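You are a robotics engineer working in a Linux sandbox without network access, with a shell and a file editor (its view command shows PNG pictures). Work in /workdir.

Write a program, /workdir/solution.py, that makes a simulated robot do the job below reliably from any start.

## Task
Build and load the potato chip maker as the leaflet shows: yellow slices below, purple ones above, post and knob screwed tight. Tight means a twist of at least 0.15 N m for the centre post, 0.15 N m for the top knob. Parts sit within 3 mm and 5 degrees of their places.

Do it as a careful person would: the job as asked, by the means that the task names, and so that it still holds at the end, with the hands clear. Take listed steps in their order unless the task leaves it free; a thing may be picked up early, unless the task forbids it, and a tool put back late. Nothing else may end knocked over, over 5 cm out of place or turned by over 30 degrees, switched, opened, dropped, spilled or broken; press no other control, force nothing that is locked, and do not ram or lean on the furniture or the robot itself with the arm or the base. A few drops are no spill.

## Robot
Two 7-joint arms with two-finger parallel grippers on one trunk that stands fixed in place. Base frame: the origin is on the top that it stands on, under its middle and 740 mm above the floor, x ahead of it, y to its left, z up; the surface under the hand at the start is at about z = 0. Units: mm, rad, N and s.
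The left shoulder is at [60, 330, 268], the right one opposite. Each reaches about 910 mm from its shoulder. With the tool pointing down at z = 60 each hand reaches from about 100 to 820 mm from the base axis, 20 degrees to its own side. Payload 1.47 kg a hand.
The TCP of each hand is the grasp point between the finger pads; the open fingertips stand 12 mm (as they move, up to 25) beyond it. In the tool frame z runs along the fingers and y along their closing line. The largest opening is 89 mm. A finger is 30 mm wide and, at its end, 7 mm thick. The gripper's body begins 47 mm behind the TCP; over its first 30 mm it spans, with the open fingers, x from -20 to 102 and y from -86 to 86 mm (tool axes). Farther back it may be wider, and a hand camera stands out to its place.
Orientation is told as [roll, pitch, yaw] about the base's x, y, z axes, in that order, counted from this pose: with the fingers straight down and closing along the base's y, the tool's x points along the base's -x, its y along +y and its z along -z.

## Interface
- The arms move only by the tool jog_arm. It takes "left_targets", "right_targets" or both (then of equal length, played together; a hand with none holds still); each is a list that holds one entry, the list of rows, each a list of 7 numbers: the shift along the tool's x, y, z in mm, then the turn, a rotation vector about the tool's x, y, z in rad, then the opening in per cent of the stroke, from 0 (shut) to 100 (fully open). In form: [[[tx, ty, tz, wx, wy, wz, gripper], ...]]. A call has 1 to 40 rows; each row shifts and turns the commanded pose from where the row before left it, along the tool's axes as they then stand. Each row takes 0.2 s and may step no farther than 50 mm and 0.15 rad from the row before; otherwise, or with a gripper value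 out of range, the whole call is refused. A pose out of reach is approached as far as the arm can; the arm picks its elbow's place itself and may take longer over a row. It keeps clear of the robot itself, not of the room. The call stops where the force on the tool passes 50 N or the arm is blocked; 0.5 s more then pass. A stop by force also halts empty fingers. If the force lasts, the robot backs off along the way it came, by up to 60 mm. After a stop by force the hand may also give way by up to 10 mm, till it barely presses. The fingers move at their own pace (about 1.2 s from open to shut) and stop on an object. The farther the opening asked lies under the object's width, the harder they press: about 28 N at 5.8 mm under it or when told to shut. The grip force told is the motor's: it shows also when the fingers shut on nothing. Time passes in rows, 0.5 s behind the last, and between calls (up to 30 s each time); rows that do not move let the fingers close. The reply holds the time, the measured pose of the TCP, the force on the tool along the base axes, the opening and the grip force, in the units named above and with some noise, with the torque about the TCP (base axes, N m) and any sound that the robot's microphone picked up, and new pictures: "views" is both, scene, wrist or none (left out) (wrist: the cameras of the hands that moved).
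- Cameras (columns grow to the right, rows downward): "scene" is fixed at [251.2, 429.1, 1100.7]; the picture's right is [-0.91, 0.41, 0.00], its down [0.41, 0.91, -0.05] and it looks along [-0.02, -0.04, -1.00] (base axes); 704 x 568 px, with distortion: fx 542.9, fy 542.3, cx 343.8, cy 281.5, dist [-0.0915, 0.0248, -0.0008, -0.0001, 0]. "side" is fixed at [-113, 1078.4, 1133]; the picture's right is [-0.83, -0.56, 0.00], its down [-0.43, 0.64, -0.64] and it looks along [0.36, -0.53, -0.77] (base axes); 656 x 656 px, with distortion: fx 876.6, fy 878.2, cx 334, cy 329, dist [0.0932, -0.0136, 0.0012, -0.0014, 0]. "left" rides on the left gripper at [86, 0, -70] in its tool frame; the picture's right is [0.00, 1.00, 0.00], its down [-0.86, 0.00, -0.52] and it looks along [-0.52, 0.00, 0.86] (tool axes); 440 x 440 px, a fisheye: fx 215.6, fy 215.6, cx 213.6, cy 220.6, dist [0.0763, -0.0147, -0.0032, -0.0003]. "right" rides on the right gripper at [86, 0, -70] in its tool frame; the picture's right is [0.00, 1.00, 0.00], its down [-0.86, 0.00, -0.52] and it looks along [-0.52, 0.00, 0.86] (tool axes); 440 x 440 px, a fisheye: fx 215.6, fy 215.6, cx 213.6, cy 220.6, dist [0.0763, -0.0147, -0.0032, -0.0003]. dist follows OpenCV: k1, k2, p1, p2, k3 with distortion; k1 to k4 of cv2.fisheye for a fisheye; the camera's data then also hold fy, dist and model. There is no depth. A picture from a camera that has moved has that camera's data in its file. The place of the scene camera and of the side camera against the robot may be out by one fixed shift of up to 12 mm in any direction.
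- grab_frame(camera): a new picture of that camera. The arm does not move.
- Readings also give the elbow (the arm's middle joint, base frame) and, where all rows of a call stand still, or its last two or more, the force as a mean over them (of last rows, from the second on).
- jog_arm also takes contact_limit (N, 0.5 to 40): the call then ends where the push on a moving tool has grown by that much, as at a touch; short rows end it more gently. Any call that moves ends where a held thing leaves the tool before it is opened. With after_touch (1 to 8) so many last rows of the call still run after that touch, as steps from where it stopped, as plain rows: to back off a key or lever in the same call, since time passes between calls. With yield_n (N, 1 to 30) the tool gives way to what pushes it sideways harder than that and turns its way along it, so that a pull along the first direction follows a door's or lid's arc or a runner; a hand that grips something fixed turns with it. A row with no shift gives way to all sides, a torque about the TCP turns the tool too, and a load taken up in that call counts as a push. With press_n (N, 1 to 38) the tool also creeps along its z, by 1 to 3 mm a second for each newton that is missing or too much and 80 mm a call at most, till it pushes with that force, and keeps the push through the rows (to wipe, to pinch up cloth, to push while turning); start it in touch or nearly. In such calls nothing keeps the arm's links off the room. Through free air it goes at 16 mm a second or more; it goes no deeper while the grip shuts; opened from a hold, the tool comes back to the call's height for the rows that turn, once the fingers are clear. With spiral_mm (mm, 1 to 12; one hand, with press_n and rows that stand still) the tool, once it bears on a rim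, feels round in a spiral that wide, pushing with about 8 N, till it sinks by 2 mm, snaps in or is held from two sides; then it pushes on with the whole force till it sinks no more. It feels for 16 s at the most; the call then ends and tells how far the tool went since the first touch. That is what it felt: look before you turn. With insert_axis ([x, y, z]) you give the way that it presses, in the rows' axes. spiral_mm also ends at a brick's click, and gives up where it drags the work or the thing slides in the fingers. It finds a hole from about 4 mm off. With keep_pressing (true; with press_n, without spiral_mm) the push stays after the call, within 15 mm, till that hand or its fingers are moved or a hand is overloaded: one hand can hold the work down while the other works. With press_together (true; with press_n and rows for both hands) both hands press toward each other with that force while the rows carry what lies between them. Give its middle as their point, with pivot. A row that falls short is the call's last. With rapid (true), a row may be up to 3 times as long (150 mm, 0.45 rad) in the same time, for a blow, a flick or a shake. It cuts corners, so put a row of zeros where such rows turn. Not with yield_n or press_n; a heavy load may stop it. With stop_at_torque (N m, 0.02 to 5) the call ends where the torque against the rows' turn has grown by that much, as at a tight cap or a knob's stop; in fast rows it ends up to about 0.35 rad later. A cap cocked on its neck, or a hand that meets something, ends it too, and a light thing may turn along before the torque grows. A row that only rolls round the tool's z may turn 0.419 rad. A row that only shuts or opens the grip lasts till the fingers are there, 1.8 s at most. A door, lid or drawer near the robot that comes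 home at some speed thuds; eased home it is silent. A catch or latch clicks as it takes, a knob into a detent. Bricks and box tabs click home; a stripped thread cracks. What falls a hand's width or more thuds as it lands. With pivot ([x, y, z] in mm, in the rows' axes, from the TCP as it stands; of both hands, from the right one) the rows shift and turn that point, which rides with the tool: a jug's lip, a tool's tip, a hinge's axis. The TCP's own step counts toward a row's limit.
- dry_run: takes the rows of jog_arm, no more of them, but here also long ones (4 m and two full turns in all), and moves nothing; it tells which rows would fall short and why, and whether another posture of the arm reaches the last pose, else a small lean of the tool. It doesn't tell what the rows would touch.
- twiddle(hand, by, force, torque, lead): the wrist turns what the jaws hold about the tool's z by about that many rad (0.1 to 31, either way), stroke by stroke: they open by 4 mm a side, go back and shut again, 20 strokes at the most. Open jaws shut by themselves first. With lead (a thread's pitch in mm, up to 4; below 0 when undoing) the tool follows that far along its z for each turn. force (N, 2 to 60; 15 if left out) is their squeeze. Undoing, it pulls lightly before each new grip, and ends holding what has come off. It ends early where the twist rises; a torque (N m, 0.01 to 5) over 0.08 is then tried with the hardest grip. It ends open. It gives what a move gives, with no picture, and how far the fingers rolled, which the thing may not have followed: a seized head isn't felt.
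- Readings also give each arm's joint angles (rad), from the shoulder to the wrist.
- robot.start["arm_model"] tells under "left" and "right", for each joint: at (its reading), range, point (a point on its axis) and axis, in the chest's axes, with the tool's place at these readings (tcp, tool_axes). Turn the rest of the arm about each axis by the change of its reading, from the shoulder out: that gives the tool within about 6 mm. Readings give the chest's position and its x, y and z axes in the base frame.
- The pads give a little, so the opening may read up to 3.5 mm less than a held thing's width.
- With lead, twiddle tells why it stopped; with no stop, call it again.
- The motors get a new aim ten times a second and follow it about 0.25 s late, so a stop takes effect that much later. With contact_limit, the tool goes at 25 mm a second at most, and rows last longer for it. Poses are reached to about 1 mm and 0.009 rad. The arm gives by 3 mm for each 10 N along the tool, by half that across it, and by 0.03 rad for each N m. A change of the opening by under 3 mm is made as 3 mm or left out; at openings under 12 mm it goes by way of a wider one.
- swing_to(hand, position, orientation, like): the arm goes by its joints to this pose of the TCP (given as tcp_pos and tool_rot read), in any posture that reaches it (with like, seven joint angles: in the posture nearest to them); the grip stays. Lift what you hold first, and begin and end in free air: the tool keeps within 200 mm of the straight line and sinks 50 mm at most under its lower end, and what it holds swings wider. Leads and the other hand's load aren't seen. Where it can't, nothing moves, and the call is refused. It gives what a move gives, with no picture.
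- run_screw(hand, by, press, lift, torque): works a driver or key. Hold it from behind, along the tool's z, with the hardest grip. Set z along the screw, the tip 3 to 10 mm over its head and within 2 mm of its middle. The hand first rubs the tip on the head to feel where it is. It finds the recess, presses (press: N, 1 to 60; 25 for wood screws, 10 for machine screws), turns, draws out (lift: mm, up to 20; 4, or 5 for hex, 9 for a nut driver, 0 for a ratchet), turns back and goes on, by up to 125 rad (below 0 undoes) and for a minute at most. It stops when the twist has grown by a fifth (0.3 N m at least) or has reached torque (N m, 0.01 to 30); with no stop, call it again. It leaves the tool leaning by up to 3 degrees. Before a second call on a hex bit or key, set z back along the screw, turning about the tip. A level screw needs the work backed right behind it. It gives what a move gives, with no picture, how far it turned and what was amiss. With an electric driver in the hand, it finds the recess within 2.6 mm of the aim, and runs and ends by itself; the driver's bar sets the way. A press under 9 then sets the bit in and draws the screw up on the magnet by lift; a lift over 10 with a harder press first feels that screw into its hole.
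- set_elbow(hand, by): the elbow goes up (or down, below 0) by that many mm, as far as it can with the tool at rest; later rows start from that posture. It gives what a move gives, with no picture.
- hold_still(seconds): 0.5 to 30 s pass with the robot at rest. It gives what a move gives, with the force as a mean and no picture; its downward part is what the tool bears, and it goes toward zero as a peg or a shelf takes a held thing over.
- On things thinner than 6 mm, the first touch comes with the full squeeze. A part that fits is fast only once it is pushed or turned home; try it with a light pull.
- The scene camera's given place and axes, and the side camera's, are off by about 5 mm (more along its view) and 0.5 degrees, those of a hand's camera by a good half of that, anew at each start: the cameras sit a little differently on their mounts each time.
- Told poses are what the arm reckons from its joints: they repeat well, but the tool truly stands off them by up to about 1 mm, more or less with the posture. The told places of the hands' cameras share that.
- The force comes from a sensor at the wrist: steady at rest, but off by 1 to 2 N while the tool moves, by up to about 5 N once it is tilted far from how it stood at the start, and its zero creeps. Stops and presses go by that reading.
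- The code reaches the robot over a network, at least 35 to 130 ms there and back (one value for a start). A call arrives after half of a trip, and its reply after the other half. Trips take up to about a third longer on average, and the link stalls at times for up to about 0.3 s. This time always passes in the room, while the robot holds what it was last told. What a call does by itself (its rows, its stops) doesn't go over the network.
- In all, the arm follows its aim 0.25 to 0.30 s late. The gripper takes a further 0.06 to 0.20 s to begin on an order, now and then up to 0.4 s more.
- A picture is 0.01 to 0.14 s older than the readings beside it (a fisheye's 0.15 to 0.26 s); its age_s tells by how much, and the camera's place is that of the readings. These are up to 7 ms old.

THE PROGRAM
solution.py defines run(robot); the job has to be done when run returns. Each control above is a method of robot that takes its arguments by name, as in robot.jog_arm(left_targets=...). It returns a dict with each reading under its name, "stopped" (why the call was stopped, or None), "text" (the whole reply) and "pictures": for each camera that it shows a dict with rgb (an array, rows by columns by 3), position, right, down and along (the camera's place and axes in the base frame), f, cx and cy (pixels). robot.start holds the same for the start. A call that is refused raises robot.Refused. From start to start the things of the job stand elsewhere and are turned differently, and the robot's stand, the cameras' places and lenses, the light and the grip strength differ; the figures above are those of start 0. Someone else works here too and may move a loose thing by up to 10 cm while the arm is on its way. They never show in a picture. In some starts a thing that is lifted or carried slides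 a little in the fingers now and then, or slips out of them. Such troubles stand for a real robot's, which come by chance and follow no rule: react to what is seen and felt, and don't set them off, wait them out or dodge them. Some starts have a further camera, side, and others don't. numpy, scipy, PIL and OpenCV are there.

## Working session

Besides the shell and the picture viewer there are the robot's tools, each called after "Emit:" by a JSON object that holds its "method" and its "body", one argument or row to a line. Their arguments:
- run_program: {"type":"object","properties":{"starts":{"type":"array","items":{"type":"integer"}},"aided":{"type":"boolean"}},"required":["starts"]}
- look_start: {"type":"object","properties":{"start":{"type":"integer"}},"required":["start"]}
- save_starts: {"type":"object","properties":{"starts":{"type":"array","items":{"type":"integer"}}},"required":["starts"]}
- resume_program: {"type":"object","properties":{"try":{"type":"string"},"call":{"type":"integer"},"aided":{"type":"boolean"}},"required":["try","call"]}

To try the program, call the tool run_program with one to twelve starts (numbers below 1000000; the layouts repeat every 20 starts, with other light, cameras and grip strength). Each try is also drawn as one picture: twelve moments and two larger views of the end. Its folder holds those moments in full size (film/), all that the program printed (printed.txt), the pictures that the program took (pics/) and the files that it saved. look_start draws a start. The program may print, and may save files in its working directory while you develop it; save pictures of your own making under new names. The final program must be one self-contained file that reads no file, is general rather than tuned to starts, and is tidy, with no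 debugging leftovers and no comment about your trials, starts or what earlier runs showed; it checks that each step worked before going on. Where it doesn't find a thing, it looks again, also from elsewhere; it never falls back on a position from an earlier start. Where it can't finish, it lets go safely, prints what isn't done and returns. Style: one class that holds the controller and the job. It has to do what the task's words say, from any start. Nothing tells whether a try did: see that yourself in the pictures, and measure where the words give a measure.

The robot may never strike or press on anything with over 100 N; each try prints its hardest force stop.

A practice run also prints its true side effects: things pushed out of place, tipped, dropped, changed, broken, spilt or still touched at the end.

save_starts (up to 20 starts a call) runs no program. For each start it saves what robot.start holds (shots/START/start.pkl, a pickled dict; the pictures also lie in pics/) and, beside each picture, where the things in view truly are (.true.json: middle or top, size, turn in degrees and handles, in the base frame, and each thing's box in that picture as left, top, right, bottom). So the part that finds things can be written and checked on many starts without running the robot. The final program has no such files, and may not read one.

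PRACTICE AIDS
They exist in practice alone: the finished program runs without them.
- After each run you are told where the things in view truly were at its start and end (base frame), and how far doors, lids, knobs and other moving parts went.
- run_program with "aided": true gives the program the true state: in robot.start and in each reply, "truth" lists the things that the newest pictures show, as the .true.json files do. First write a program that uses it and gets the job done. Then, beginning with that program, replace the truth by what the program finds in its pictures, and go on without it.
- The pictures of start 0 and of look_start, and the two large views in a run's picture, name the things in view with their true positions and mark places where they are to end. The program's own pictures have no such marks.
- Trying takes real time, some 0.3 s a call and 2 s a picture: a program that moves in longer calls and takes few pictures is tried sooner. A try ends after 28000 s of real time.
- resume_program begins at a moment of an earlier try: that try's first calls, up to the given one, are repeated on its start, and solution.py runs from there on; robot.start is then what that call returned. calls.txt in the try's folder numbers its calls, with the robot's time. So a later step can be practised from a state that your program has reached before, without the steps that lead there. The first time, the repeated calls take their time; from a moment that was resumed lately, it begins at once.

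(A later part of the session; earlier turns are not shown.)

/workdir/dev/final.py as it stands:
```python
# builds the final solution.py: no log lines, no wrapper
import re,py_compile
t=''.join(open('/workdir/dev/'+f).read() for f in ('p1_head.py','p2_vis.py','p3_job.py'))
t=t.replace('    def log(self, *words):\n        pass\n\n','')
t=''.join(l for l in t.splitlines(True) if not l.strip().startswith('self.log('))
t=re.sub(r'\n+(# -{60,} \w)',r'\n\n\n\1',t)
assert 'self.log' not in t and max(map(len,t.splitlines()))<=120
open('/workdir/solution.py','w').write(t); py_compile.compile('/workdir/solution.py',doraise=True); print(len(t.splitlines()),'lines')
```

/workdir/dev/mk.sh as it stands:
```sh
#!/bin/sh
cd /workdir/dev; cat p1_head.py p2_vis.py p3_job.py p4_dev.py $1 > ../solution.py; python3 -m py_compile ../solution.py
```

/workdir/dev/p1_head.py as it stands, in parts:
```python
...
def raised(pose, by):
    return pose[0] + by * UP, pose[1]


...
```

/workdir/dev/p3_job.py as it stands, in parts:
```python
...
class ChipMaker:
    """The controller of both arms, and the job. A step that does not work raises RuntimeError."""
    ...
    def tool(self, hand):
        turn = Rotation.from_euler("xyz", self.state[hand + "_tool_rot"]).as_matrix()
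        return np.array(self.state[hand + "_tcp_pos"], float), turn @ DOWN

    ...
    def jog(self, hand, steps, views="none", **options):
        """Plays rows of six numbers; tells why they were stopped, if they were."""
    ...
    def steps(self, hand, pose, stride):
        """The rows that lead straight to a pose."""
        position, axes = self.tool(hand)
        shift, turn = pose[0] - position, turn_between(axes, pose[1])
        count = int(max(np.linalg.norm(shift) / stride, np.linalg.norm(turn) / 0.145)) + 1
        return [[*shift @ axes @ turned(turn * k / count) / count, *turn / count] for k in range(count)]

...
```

```bash
cd /workdir; sed -n '300,336p' runs/110_start923/calls.txt | tr '\n' ';'; sed -n '294,560p' dev/p3_job.py
```

```text
300 441.8 s swing_to;301 443.0 s jog_arm;302 443.8 s jog_arm;303 444.6 s jog_arm;304 446.8 s jog_arm;305 448.4 s jog_arm;306 449.5 s jog_arm;307 450.7 s jog_arm;308 452.9 s swing_to;309 453.7 s jog_arm;310 454.5 s jog_arm;311 455.4 s jog_arm;312 459.5 s jog_arm;313 460.9 s jog_arm;314 461.9 s jog_arm;315 462.7 s jog_arm;316 463.5 s jog_arm;317 464.6 s jog_arm;318 465.4 s jog_arm;319 466.2 s jog_arm;320 466.9 s jog_arm;321 470.1 s jog_arm;322 471.1 s jog_arm;323 472.5 s jog_arm;324 473.9 s jog_arm;325 474.7 s jog_arm;326 477.9 s jog_arm;327 478.7 s jog_arm;328 479.5 s jog_arm;329 482.4 s jog_arm;330 483.2 s jog_arm;331 484.0 s jog_arm;332 485.5 s jog_arm;333 491.0 s jog_arm;334 492.8 s jog_arm;335 495.2 s jog_arm;336 496.0 s jog_arm;        hide_hand(view, tool, self.width(hand))
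        return view

    def overlook(self, point, ahead, hands=HANDS):
        """A view from a point, or from so far ahead of it; at 75 the camera is straight above it."""
        poses = [(point + ahead * heading(yaw), tool_axes(yaw)) for yaw in ALL_ROUND + 0.2 * self.tries]
        hand, index = self.easiest(poses, hands, lambda one: 0.7 * (one in self.parked))
        self.opening[hand] = STROKE
        self.go(hand, poses[index])
        return self.look(hand)

    def outline(self, kind):
        if kind == "rack":
            return partial(rack_outline, stock=self.stock)
        if kind == "dish":
            return partial(dish_outline, covers=RING_Z[1:len(self.rings)])
        return ring_outline if kind == "ring" else solid_outline(kind)

    def detect(self, view, kind, near, half):
        """The things of a kind that stand on their own in a square round a point."""
        if kind == "dish":
            return find_dish(view, self.outline(kind), near, half)
        if kind == "rack":
            return find_rack(view, near, half)
        near = at_height(near, 3.0)
        fits = find_rings([view], near, half) if kind == "ring" else find_standing(view, kind, near, half)
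        if kind == "knob" and "post" in self.known:
            fits = [one for one in fits if flat(one.pose[0] - self.known["post"][0]) > POST_H]
        return [one for one in fits if "dish" in self.known and flat(one.pose[0] - self.known["dish"][0]) > DISH_R]

    def search(self, kind):
        """Looks over the worktop, from one place after another, until the thing is seen."""
        middle = 140 if kind == "dish" else self.place("dish")[0][1]
        first = middle + {"dish": 0, "rack": 300}.get(kind, -450)
        for y in sorted(middle + LOOKOUTS + 15 * self.tries, key=lambda y: abs(y - first)):
            lookouts = [(np.array([340.0, y, 240.0]), tool_axes(yaw)) for yaw in (np.pi, np.pi / 2, -np.pi / 2)]
            try:
                hand, index = self.easiest(lookouts, (self.held.hand,) if self.held else HANDS,
                                           lambda one: np.array([0, 3, 3]) + (one in self.parked))
            except RuntimeError:
                continue
            if not self.held:
                self.opening[hand] = STROKE
            self.go(hand, lookouts[index])
            view = self.look(hand)
            for other in ("dish", "rack", "ring", "post", "knob"):
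                if other not in self.known and (fits := self.detect(view, other, np.array([330.0, y, 0]), 340)):
                    self.log("search", other, [(one.pose[0].round(1), round(one.seen, 2), round(one.match, 2)) for one in fits])
                    self.known[other] = fits[0].pose
            if kind in self.known:
                return
        self.lost[kind] = np.array([330.0, first, 0])
        raise RuntimeError(f"the {kind} is nowhere to be seen")

    def place(self, kind):
            self.search(kind)
        return self.known[kind]

    def confirm(self, views, kind):
        """Refines a thing's pose; tells whether it still stands where it was thought to."""
        before = self.known.pop(kind)
        if kind in ("dish", "rack"):
            before = at_height(before[0], 0), before[1]
        spread = {"dish": [0.3, 0, 0, 0], "rack": [0.7, 0, 0, 0.03], "ring": [2, 0.004, 0.004, 0.04]}
        seen = fit(views, self.outline(kind), before, [4, 4, *spread.get(kind, [2, 0, 0, 0])], (8, 5, 3, 2))
        self.log("confirm", kind, seen.pose[0].round(1), np.degrees(bearing(seen.pose[1][:, 0])).round(1), round(seen.seen, 2), round(seen.match, 2))
        if seen.seen < 0.2 or seen.match < (0.5 if kind == "rack" else 0.6):
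            fits = self.detect(views[-1], kind, before[0], 130)
            self.log("again", kind, [(one.pose[0].round(1), round(one.seen, 2), round(one.match, 2)) for one in fits])
            if not fits:
                raise RuntimeError(f"the {kind} is not where it was")
            seen = min(fits, key=lambda one: flat(one.pose[0] - before[0]))
            if kind == "rack" and seen.pose[1][:, 0] @ before[1][:, 0] < 0:
                seen.pose = spun(seen.pose, np.pi)
        self.known[kind] = seen.pose
        return flat(seen.pose[0] - before[0]) < 8 and np.linalg.norm(turn_between(before[1], seen.pose[1])) < 0.1

    def on_axis(self, height, yaw=0.0):
        """An upright pose on the dish's axis."""
        return upright(at_height(self.place("dish")[0], height), yaw)

    def slot(self, tier, k):
        return compose(self.on_axis(RING_Z[tier], self.rings[tier]), RING_SLOTS[k])

    def skew(self):
        """How far the upper ring's slots are turned from those of the lower ring."""
        return wrap(self.rings[1] - self.rings[0], SIXTH)

    def see_ring(self, view):
        """Refines where the dish is, and how the uppermost ring on it is turned."""
        tier = len(self.rings) - 1
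        seen = fit_ring(view, self.on_axis(RING_Z[tier], self.rings[tier]), [3, 3, 0.3, 0.002, 0.002, 0.05],
                        hub=tier >= len(self.gaps), filled=self.filled[tier], colour=COLOURS[tier])
        self.log("see ring", tier, seen.pose[0].round(1), np.degrees(bearing(seen.pose[1][:, 0])).round(1), round(seen.seen, 2), round(seen.match, 2))
        if seen.match < 0.4:
            del self.known["dish"]
            raise RuntimeError("the ring is not where it was put")
        self.known["dish"] = upright(at_height(seen.pose[0], 0))
        self.rings[tier] = bearing(seen.pose[1][:, 0])

    def survey_ring(self, tier):
        """Sees which slots of a ring are filled; gives those whose slices lean."""
        view = self.overlook(self.on_axis(RING_Z[tier] + 135)[0], 75)
        self.see_ring(view)
        leans = {k: slice_lean(view, self.slot(tier, k), COLOURS[tier]) for k in range(6)}
        self.log("leans", [lean and round(lean, 3) for lean in leans.values()])
        self.filled[tier] = {k for k, lean in leans.items() if lean is not None}
        return [k for k in self.filled[tier] if abs(leans[k]) > 0.05]

    def survey_rack(self):
        """Sees which slice stands in which slot of the rack."""
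        self.stock = {}
        for _ in range(2):
            view = self.overlook(at_height(self.place("rack")[0], TRAVEL_Z), -20, ("left",))
            if self.confirm([view], "rack"):
                break
        self.stock = slices_in(view, self.known["rack"])
        self.log("stock", "".join(self.stock.get(k, "-")[0] for k in range(12)))

    # ------------------------------------------------------------ holding

    def holds(self, hand, width):
        """Whether the fingers rest on something that wide; the force of a light pinch tells too little."""
        pressing = self.opening[hand] > 0 or self.state[hand + "_gripper_force"] > 3
        return pressing and max(width - 5.5, 0.8) < self.width(hand) < width + 2

    def check_hold(self, seen=True):
        held = self.held
        if held and not (seen and self.holds(held.hand, held.width)):
            self.held, self.lost[held.kind] = None, self.tool(held.hand)[0]
            raise RuntimeError(f"the {name_of(held.kind)} slipped out of the fingers")

    def take_hold(self, hand, kind, pose, width):
        """Checks that the closed fingers have a thing, and notes how it sits in them."""
        self.log("width", self.width(hand), self.state[hand + "_gripper_force"], self.state[hand + "_contact_force"])
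        if not self.holds(hand, width):
            raise RuntimeError(f"the fingers missed the {name_of(kind)}")
        self.lost.pop(kind, None)
        position, axes = compose(invert(self.tool(hand)), pose)
        self.held = SimpleNamespace(hand=hand, kind=kind, width=width, pose=(position * [1, 0, 1], axes),
                                    origin=self.held.origin if self.held else pose)

    def grab(self, hand, kind, pose, grasp):
        """From above a thing: goes down round it, grips it and lifts it."""
        self.settle(hand, raised(grasp, 30))
        if self.feel(hand, grasp, 5) > 2.5:
            raise RuntimeError(f"the fingers met something on their way round the {name_of(kind)}")
        self.log("grab", kind, hand, "miss", (self.tool(hand)[0] - grasp[0]).round(1), self.state[hand + "_joint angles"])
        self.set_fingers(hand, 0.0)
        self.take_hold(hand, kind, pose, GRIPS[kind].width)
        self.rise(hand, 35)

    def let_go(self):
        held, self.held = self.held, None
        self.set_fingers(held.hand, max(GRIPS[held.kind].opening, held.width + 4))
        self.rise(held.hand, GRIPS[held.kind].hover + 5)

    def carrying(self, pose):
        """The tool pose that brings the held thing to a pose."""
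        return compose(pose, invert(self.held.pose))

    def inspect_hold(self, view):
        """Sees whether the held part has shifted in the fingers, then masks it in the view."""
        held, tool = self.held, self.tool(self.held.hand)
        before = compose(tool, held.pose)
        if held.kind == "ring":
            seen, bodies = fit_ring(view, before, [2, 2, 3, 0.03, 0.03, 0.05]), [cylinder(RING_R + 2, 0, SLOT_H)]
        else:
            pads = compose(tool, upright(PADS))
            inner = compose(invert(pads), before)
            outline, bodies = placed(solid_outline(held.kind), inner), SOLIDS[held.kind][1]
            play = 0.0 if held.kind in COLOURS else 2.0  # a slice's rim is held by the very fingertips
            seen = fit([view], outline, pads, [2, 0.2, play, 0.01, 0.05, 0], (8, 5, 3, 2))
            seen.pose = compose(seen.pose, inner)
        gripped = GRIPS[held.kind].at * UP
        shift, turn = apply(seen.pose, gripped) - apply(before, gripped), turn_between(before[1], seen.pose[1])
        self.log("in hand", held.kind, (shift @ tool[1]).round(1), np.degrees(before[1] @ turn @ tool[1]).round(1), round(seen.seen, 2), round(seen.match, 2))
        self.check_hold(seen.match > 0.3 or self.opening[held.hand] == 0)
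        if seen.match > 0.55:
            shifted = np.linalg.norm(shift) > 2.5 or flat(turn) > 0.06
            held.pose = compose(invert(tool), seen.pose) if shifted else spun(held.pose, turn[2])
        for body in bodies:
            paint(view, view.free, apply(compose(tool, held.pose), body), 0)

    def take(self, kind, goal):
        """Picks up a standing part in a way that can bring it to a goal."""
        grip, pose = GRIPS[kind], self.place(kind)

        def arrival(hand):
            costs = self.strain(hand, grasps(kind, goal)).reshape(len(grip.leans), -1)
            return np.repeat(costs.min(1), len(grip.turns))

        hand, index = self.easiest(grasps(kind, pose), extra=arrival)
        self.opening[hand] = grip.opening
        views = []
        if kind != "ring":
            asides = [raised(grasps(kind, spun(pose, turn))[index], 110) for turn in (-1.5, 1.5, -0.7, 0.7, 0)]
            self.go(hand, asides[self.easiest(asides, (hand,), lambda _: [0, 0, 3, 3, 9])[1]])
            views.append(self.look(hand))
        self.go(hand, raised(grasps(kind, pose)[index], grip.hover))
        if not self.confirm(views + [self.look(hand)], kind):
            raise RuntimeError(f"the {kind} was moved")
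        pose = self.known.pop(kind)
        self.grab(hand, kind, pose, grasps(kind, pose)[index])
        self.clearings.append(pose[0])

    def take_slice(self, colour):
        """Takes the next slice from the rack, or strikes it off the stock if it is not in its slot."""
        hand, rack = "left", self.place("rack")
        k = max((k for k in self.stock if self.stock[k] == colour), key=lambda k: compose(rack, RACK_SLOTS[k])[0][0])
        pose = compose(rack, RACK_SLOTS[k])
        _, index = self.easiest(grasps(colour, pose), (hand,))
        aside = compose(pose, upright([0, 50 * np.sign(pose[1][0, 1]), 35]))
        self.opening[hand] = SLICE_GRIP.opening
        self.go(hand, grasps(colour, aside)[index])
        view = self.look(hand)
        if not self.confirm([view], "rack"):
            raise RuntimeError("the rack was moved")
        pose = compose(self.known["rack"], RACK_SLOTS[k])
        seen = fit([view], slotted_outline(colour), pose, [2, 1, 0.3, 0.01, 0, 0.02], (6, 4, 3, 2))
        self.log("slice", colour, compose(invert(pose), seen.pose)[0].round(1), round(seen.seen, 2), round(seen.match, 2))
        del self.stock[k]
        if seen.match > 0.3:
            pose = at_height(seen.pose[0], RACK_SLICE_Z), pose[1]
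            self.grab(hand, colour, pose, grasps(colour, pose)[index])

    def put_back(self):
        """Lowers the held thing where it was picked up, and lets go once it rests."""
        if self.held:
            hand, origin = self.held.hand, self.held.origin
            poses = [self.carrying(origin)] + [(origin[0], tool_axes(yaw)) for yaw in ALL_ROUND]
            pose = poses[self.easiest(poses, (hand,), lambda _: [0] + [6] * len(ALL_ROUND))[1]]
            self.go(hand, raised(pose, 80))
            self.lower(hand, raised(pose, -3), 4, 3.0)
            self.let_go()

    # ------------------------------------------------------------ fetching what has fallen

    def standing(self):
        """The bodies of the slices in their slots, and of the post and knob where they are known to stand."""
        things = [(colour, compose(self.place("rack"), RACK_SLOTS[k])) for k, colour in self.stock.items()]
        things += [(COLOURS[tier], self.slot(tier, k)) for tier in (0, 1) for k in self.filled[tier]]
        things += [(kind, self.on_axis(SEAT_Z[kind])) for kind in self.gaps]
        things += [(kind, self.known[kind]) for kind in THREAD if kind in self.known and kind not in self.lost]
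        return [apply(pose, body) for kind, pose in things for body in SOLIDS[kind][1]]

    def clutter(self):
        """Points on all that is known to stand on the worktop."""
        points = self.standing() + [apply(self.on_axis(0), circle(DISH_RIM * UP, DISH_R - 1, 200)[0])]
        if "rack" in self.known:
            points.append(apply(self.known["rack"], sheet(*RACK_HALF, RACK_H)))
        for tier in range(len(self.rings)):
            points += [apply(self.slot(tier, k), sheet(26, 5, SLOT_H - PLATE_H - SLICE_R)) for k in range(6)]
            points += [apply(self.on_axis(RING_Z[tier]), circle(UP, radius, 150)[0]) for radius in range(76, 15, -6)]
        return np.vstack(points)

    def rests(self, kind, pose):
        """Whether there is something for a thing to rest on, as there is not for one printed on the leaflet."""
        lowest = min(apply(pose, SOLIDS[kind][1][0]), key=lambda point: point[2])
        on_rack = "rack" in self.known and all(np.abs(apply(invert(self.known["rack"]), lowest))[:2] - 20 < RACK_HALF)
        on_dish = flat(lowest - self.on_axis(0)[0]) < DISH_R + 20
        spare_ring = HUB_H * (kind == "post")
        return lowest[2] > -9 and (lowest[2] < 9 + spare_ring or on_rack or on_dish)

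    def find_stray(self, kind, first_sight=True):
        """Looks from all sides, first where it went missing, for a thing in any pose."""
```

```bash
cd /workdir; cp dev/_tilt.py solution.py; cat solution.py
```

```text
def run(robot):
    seen = {}
    for camera in ("scene", "side", "right", "left"):
        for t in robot.grab_frame(camera=camera)["truth"]:
            seen[t["name"][:6], tuple(t["centre"])] = t["yaw"], t["tilt"]
    print([(k, v) for k, v in seen.items() if k[0] in ("yellow", "drip d")])
```

Emit:
{"method": "resume_program", "body": {
  "try": "110_start923",
  "call": 321,
  "aided": true
}}

```text
start 923: the program ran to its end; ended at 470 s after 4 calls; force stops 0; side effects: ch knob is still touched; picture: runs/116_start923/film.png
truly, at the start (base frame, mm): drip dish middle [284.0, 331.0, 21.0], turned -132.0 degrees; slotted ring middle [180.0, -161.0, 13.0], turned -89.0 degrees; yellow potato slice middle [178.0, 624.0, 28.0], turned -96.0 degrees; yellow potato slice middle [222.0, 619.0, 28.0], turned -96.0 degrees; yellow potato slice middle [266.0, 615.0, 28.0], turned -96.0 degrees; yellow potato slice middle [309.0, 610.0, 28.0], turned -96.0 degrees; yellow potato slice middle [353.0, 606.0, 28.0], turned -96.0 degrees; yellow potato slice middle [397.0, 601.0, 28.0], turned -96.0 degrees; slotted ring middle [329.0, -68.0, 13.0], turned -89.0 degrees; purple potato slice middle [186.0, 703.0, 28.0], turned -96.0 degrees; purple potato slice middle [230.0, 699.0, 28.0], turned -96.0 degrees; purple potato slice middle [274.0, 694.0, 28.0], turned -96.0 degrees; purple potato slice middle [318.0, 690.0, 28.0], turned -96.0 degrees; purple potato slice middle [361.0, 685.0, 28.0], turned -96.0 degrees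; purple potato slice middle [405.0, 681.0, 28.0], turned -96.0 degrees; centre post middle [346.0, -198.0, 49.0], turned 91.0 degrees
truly, at the end (base frame, mm): drip dish middle [284.0, 331.0, 21.0], turned -131.0 degrees; slotted ring middle [284.0, 332.0, 95.0], turned -83.0 degrees; yellow potato slice middle [328.0, 308.0, 35.0], turned 152.0 degrees; yellow potato slice middle [327.0, 359.0, 35.0], turned -149.0 degrees; yellow potato slice middle [282.0, 382.0, 35.0], turned -89.0 degrees; yellow potato slice middle [287.0, 281.0, 35.0], turned 90.0 degrees; yellow potato slice middle [239.0, 358.0, 35.0], turned 151.0 degrees; yellow potato slice middle [239.0, 305.0, 35.0], turned -149.0 degrees; slotted ring middle [284.0, 332.0, 19.0], turned -29.0 degrees; purple potato slice middle [186.0, 703.0, 28.0], turned -96.0 degrees; purple potato slice middle [230.0, 699.0, 28.0], turned -96.0 degrees; purple potato slice middle [274.0, 694.0, 28.0], turned -96.0 degrees; purple potato slice middle [318.0, 690.0, 28.0], turned -96.0 degrees; purple potato slice middle [361.0, 685.0, 28.0], turned -96.0 degrees; purple potato slice middle [405.0, 681.0, 28.0], turned -96.0 degrees; top knob middle [284.0, 331.0, 125.0], turned 121.0 degrees
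[(('drip d', (284.0, 331.0, 21.0)), (-131.0, 0)), (('yellow', (328.0, 308.0, 35.0)), (152.0, 7)), (('yellow', (327.0, 359.0, 35.0)), (-149.0, 8)), (('yellow', (282.0, 382.0, 35.0)), (-89.0, 8)), (('yellow', (287.0, 281.0, 35.0)), (90.0, 11)), (('yellow', (239.0, 358.0, 35.0)), (151.0, 9)), (('yellow', (239.0, 305.0, 35.0)), (-149.0, 8)), (('yellow', (327.0, 308.0, 35.0)), (152.0, 7))]
```

```bash
cd /workdir; grep -n "STUD_H\|HUB_H\|SLICE_R\|SLICE_T\|DISH_R\|POST_H\|KNOB_H" dev/p1_head.py | head -20; cat > dev/x_tip6.py <<'EOF'


def run(robot):
    np.set_printoptions(suppress=True, precision=1, linewidth=250)
    job = ChipMaker(robot); hand = "left"
    job.opening[hand] = 0
    force = lambda: np.array(job.state[hand + "_contact_force"])
    def report(tag, look=True):
        seen = {}
        for camera in ('side', 'right') * look:
            T = robot.grab_frame(camera=camera)['truth']
            for t in T: seen[t['name'][:6], tuple(t['centre'])] = t['yaw'], t['tilt']
        d = job.state
        print(tag, np.array(d[hand + "_tcp_pos"]), force(), d[hand + "_moment"], [v[1] for k, v in seen.items() if k[0] == 'yellow'], [(k[1][:2], v) for k, v in seen.items() if k[0] == 'drip d'][:1], [(k[1], v) for k, v in seen.items() if k[0] in ('top kn', 'slotte') and k[1][2] > 80])
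    report('start')
    start = job.tool(hand)
    for k in range(1, 13):
        stop = job.jog(hand, job.steps(hand, raised(start, -k), 1.5), contact_limit=4)
        report(f'{k} {bool(stop)}')
        if stop: break
EOF
sh dev/mk.sh x_tip6.py
```

```text
19:DISH_R, DISH_RIM, DISH_FLOOR = 95.0, 19.7, 10.0
20:STUD_R, STUD_H = 4.0, 31.0
21:RING_R, PLATE_H, HUB_R, HUB_H, BORE_R = 76.0, 3.0, 15.0, 18.0, 4.5
23:POST_R, POST_H, KNOB_R, KNOB_H = 13.3, 58.0, 13.8, 27.0
24:SLICE_R, SLICE_T = 22.0, 3.0
```

Emit:
{"method": "resume_program", "body": {
  "try": "110_start923",
  "call": 320,
  "aided": true
}}

```text
start 923: the program ran to its end; ended at 476 s after 29 calls; force stops 0; side effects: ch knob is still touched; picture: runs/117_start923/film.png
truly, at the start (base frame, mm): drip dish middle [284.0, 331.0, 21.0], turned -132.0 degrees; slotted ring middle [180.0, -161.0, 13.0], turned -89.0 degrees; yellow potato slice middle [178.0, 624.0, 28.0], turned -96.0 degrees; yellow potato slice middle [222.0, 619.0, 28.0], turned -96.0 degrees; yellow potato slice middle [266.0, 615.0, 28.0], turned -96.0 degrees; yellow potato slice middle [309.0, 610.0, 28.0], turned -96.0 degrees; yellow potato slice middle [353.0, 606.0, 28.0], turned -96.0 degrees; yellow potato slice middle [397.0, 601.0, 28.0], turned -96.0 degrees; slotted ring middle [329.0, -68.0, 13.0], turned -89.0 degrees; purple potato slice middle [186.0, 703.0, 28.0], turned -96.0 degrees; purple potato slice middle [230.0, 699.0, 28.0], turned -96.0 degrees; purple potato slice middle [274.0, 694.0, 28.0], turned -96.0 degrees; purple potato slice middle [318.0, 690.0, 28.0], turned -96.0 degrees; purple potato slice middle [361.0, 685.0, 28.0], turned -96.0 degrees; purple potato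 slice middle [405.0, 681.0, 28.0], turned -96.0 degrees; centre post middle [346.0, -198.0, 49.0], turned 91.0 degrees
truly, at the end (base frame, mm): drip dish middle [283.0, 331.0, 21.0], turned -132.0 degrees; slotted ring middle [283.0, 332.0, 95.0], turned -83.0 degrees; yellow potato slice middle [327.0, 308.0, 35.0], turned 152.0 degrees; yellow potato slice middle [327.0, 359.0, 35.0], turned -149.0 degrees; yellow potato slice middle [281.0, 382.0, 35.0], turned -89.0 degrees; yellow potato slice middle [283.0, 281.0, 35.0], turned 91.0 degrees; yellow potato slice middle [239.0, 358.0, 35.0], turned 151.0 degrees; yellow potato slice middle [239.0, 305.0, 35.0], turned -149.0 degrees; slotted ring middle [283.0, 332.0, 19.0], turned -29.0 degrees; purple potato slice middle [186.0, 703.0, 28.0], turned -96.0 degrees; purple potato slice middle [230.0, 699.0, 28.0], turned -96.0 degrees; purple potato slice middle [274.0, 694.0, 28.0], turned -96.0 degrees; purple potato slice middle [318.0, 690.0, 28.0], turned -96.0 degrees; purple potato slice middle [361.0, 685.0, 28.0], turned -96.0 degrees; purple potato slice middle [405.0, 681.0, 28.0], turned -96.0 degrees; centre post middle [283.0, 331.0, 72.0], turned 141.0 degrees
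start [282.4 331.8 148.2] [ 0.5  0.9 -0.4] [-0.17, 0.09, 0.0] [8, 8, 8, 8, 8, 9] [((284.0, 331.0), (-132.0, 0))] [((284.0, 331.0, 95.0), (-83.0, 0))]
1 False [282.4 331.7 147.3] [ 0.2  0.7 -0.4] [-0.13, 0.04, 0.0] [8, 8, 8, 8, 8, 9] [((284.0, 331.0), (-132.0, 0))] [((284.0, 331.0, 95.0), (-83.0, 0))]
2 False [282.5 331.9 146.2] [ 0.1  1.  -0.2] [-0.16, 0.02, 0.0] [8, 8, 8, 8, 8, 9] [((284.0, 331.0), (-132.0, 0))] [((284.0, 331.0, 95.0), (-83.0, 0))]
3 False [282.8 331.8 145.1] [ 0.3  0.6 -0.2] [-0.1, 0.05, -0.01] [8, 8, 8, 8, 8, 9] [((284.0, 331.0), (-132.0, 0))] [((284.0, 331.0, 95.0), (-83.0, 0))]
4 False [282.7 331.8 145.2] [ 0.4  0.7 -0.2] [-0.12, 0.07, -0.01] [8, 8, 8, 8, 8, 9] [((284.0, 331.0), (-132.0, 0))] [((284.0, 331.0, 95.0), (-83.0, 0))]
5 False [282.1 331.9 143.6] [0.9 0.3 1.4] [-0.19, 0.03, -0.01] [8, 8, 8, 8, 8, 9] [((284.0, 331.0), (-132.0, 0))] [((284.0, 331.0, 95.0), (-83.0, 0))]
6 False [282.4 331.9 141.5] [ 1.8 -0.5  0.4] [-0.15, 0.0, 0.01] [8, 8, 8, 8, 8, 9] [((284.0, 331.0), (-132.0, 0))] [((284.0, 331.0, 95.0), (-83.0, 0))]
7 False [282.4 331.9 141.4] [ 1.7 -0.6  0. ] [-0.17, 0.02, 0.01] [8, 8, 8, 8, 8, 9] [((284.0, 331.0), (-132.0, 0))] [((284.0, 331.0, 95.0), (-83.0, 0))]
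8 False [282.4 331.1 140.4] [ 2.9  0.5 -0.2] [-0.13, -0.06, 0.01] [8, 8, 8, 8, 8, 8] [((284.0, 331.0), (-132.0, 0))] [((284.0, 332.0, 95.0), (-83.0, 0))]
9 True [282.2 331.5 139. ] [ 1.1 -0.1  0. ] [-0.15, 0.05, 0.01] [8, 8, 8, 8, 9, 8, 8] [((283.0, 331.0), (-132.0, 0))] [((283.0, 332.0, 95.0), (-83.0, 0))]
```

```bash
cd /workdir; python3 dev/final.py && cp solution.py dev/final_v7.py; diff dev/final_v6.py dev/final_v7.py; cat dev/m910.py | cut -c1-260 | tail -25; cat dev/ends.py
```

```text
1698 lines
1591,1592c1591,1592
<         """Turns the gripped post or knob by one stroke; tells whether it has come to its seat."""
<         # Near the seat: slowly, and pressing harder, so that the dish does not turn along.
---
>         """Turns the gripped post or knob by one stroke, slowly near its seat; tells whether it has come to that."""
>         # Pressing keeps the dish from turning along; giving way keeps it from rocking, which would tip the slices.
1594,1595c1594,1595
<         rolls = [0] * 4 + [0.055] * 36 if near else [np.pi / 20] * 20
<         stopped = self.jog(hand, np.outer(rolls, ROLL), press_n=9 if near else 3, stop_at_torque=SEATED)
---
>         rolls, give = ([0.055] * 36, {}) if near else ([np.pi / 20] * 20, {"yield_n": 2})
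>         stopped = self.jog(hand, np.outer([0] * 4 + rolls, ROLL), press_n=9, stop_at_torque=SEATED, **give)
1630c1630
<             self.set_fingers(hand, GRIPS[kind].width + 10)
---
>             self.set_fingers(hand, GRIPS[kind].opening)
917:((360,-147),(361,-147,-26),[(405,-168,-26),(365,-195,-86),(401,-120,34),(319,-175,34),(316,-124,-26),(359,-97,-86)],(361,-148,-26),[(365,-200,-86),(405,-169,-27),(319,-176,34),(402,-121,33),(315,-125,-26),(358,-97,-86)]),
918:((342,98),(341,97,-9),[(391,90,170),(360,52,-69),(372,136,51),(312,59,-129),(291,106,-9),(323,146,-69)],(342,98,-8),[(361,53,112),(391,90,170),(312,58,51),(373,137,-128),(293,104,172),(323,143,112)]),
919:((323,249),(323,249,-45),[(359,213,135),(373,262,-165),(311,199,75),(333,299,-106),(277,236,-165),(287,281,137)],(322,249,-42),[(361,214,138),(371,264,-162),(312,200,78),(334,299,-102),(276,234,-162),(286,282,138)]),
}
w=lambda a,p:(a+p/2)%p-p/2
for s,(dish,lo,ye,up,pu) in D.items():
    out=[]
    for ring,sl in((lo,ye),(up,pu)):
        a=np.radians(ring[2]+60*np.arange(6)); slots=np.array(ring[:2])+50*np.c_[np.cos(a),np.sin(a)]
        d=np.linalg.norm(np.array(sl)[:,None,:2]-slots,axis=2)
        out+=[f"slots {len(set(d.argmin(1)))} off {d.min(1).max():.1f} mm {max(abs(w(x[2]-ring[2],60)) for x in sl):.0f} deg ring {np.hypot(ring[0]-dish[0],ring[1]-dish[1]):.1f}"]
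    print(s,' | '.join(out),'| skew',w(up[2]-lo[2],60))
ims=[]
for r in sorted(glob.glob('runs/093_start*')+glob.glob('runs/095_start*')):
    im=cv2.imread(r+'/film.png')[400:600,996:1244]
    im=cv2.resize(im[30:170,44:204],None,fx=2,fy=2,interpolation=cv2.INTER_CUBIC); cv2.putText(im,r[-3:],(4,18),0,.6,(0,255,255),2); ims.append(im)
cv2.imwrite('dev/ends_v6.png',np.vstack([np.hstack(ims[i:i+5]) for i in range(0,20,5)]))
print('tangential / radial offsets')
for s,(dish,lo,ye,up,pu) in D.items():
    out=[]
    for ring,sl in((lo,ye),(up,pu)):
        a=np.radians(ring[2]+60*np.arange(6)); u=np.c_[np.cos(a),np.sin(a)]; slots=np.array(ring[:2])+50*u
        d=np.array(sl)[:,None,:2]-slots; k=np.linalg.norm(d,axis=2).argmin(1); o=d[np.arange(6),k]
        out+=[' '.join(f"{np.cross(u[k[i]],o[i]):+.1f}/{u[k[i]]@o[i]:+.1f}" for i in range(6))]
    print(s,'  |  '.join(out))
import sys
exec(open('/workdir/dev/lib.py').read())
ims=[]
for r in sorted(glob.glob(f'/workdir/runs/{sys.argv[1]}_start*')):
    f=sorted(glob.glob(r+'/pics/*.png'),key=lambda f:int(f.split('/')[-1].split('_')[0]))[-1]
    im=cv2.resize(cv2.imread(f)[0:220,105:325],None,fx=1.4,fy=1.4); im=np.clip(im*(200/np.percentile(im,98)),0,255).astype(np.uint8)
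    cv2.putText(im,r[-3:],(4,18),0,.6,(0,255,255),2); ims.append(im)
tile(ims,5,'ends')
```

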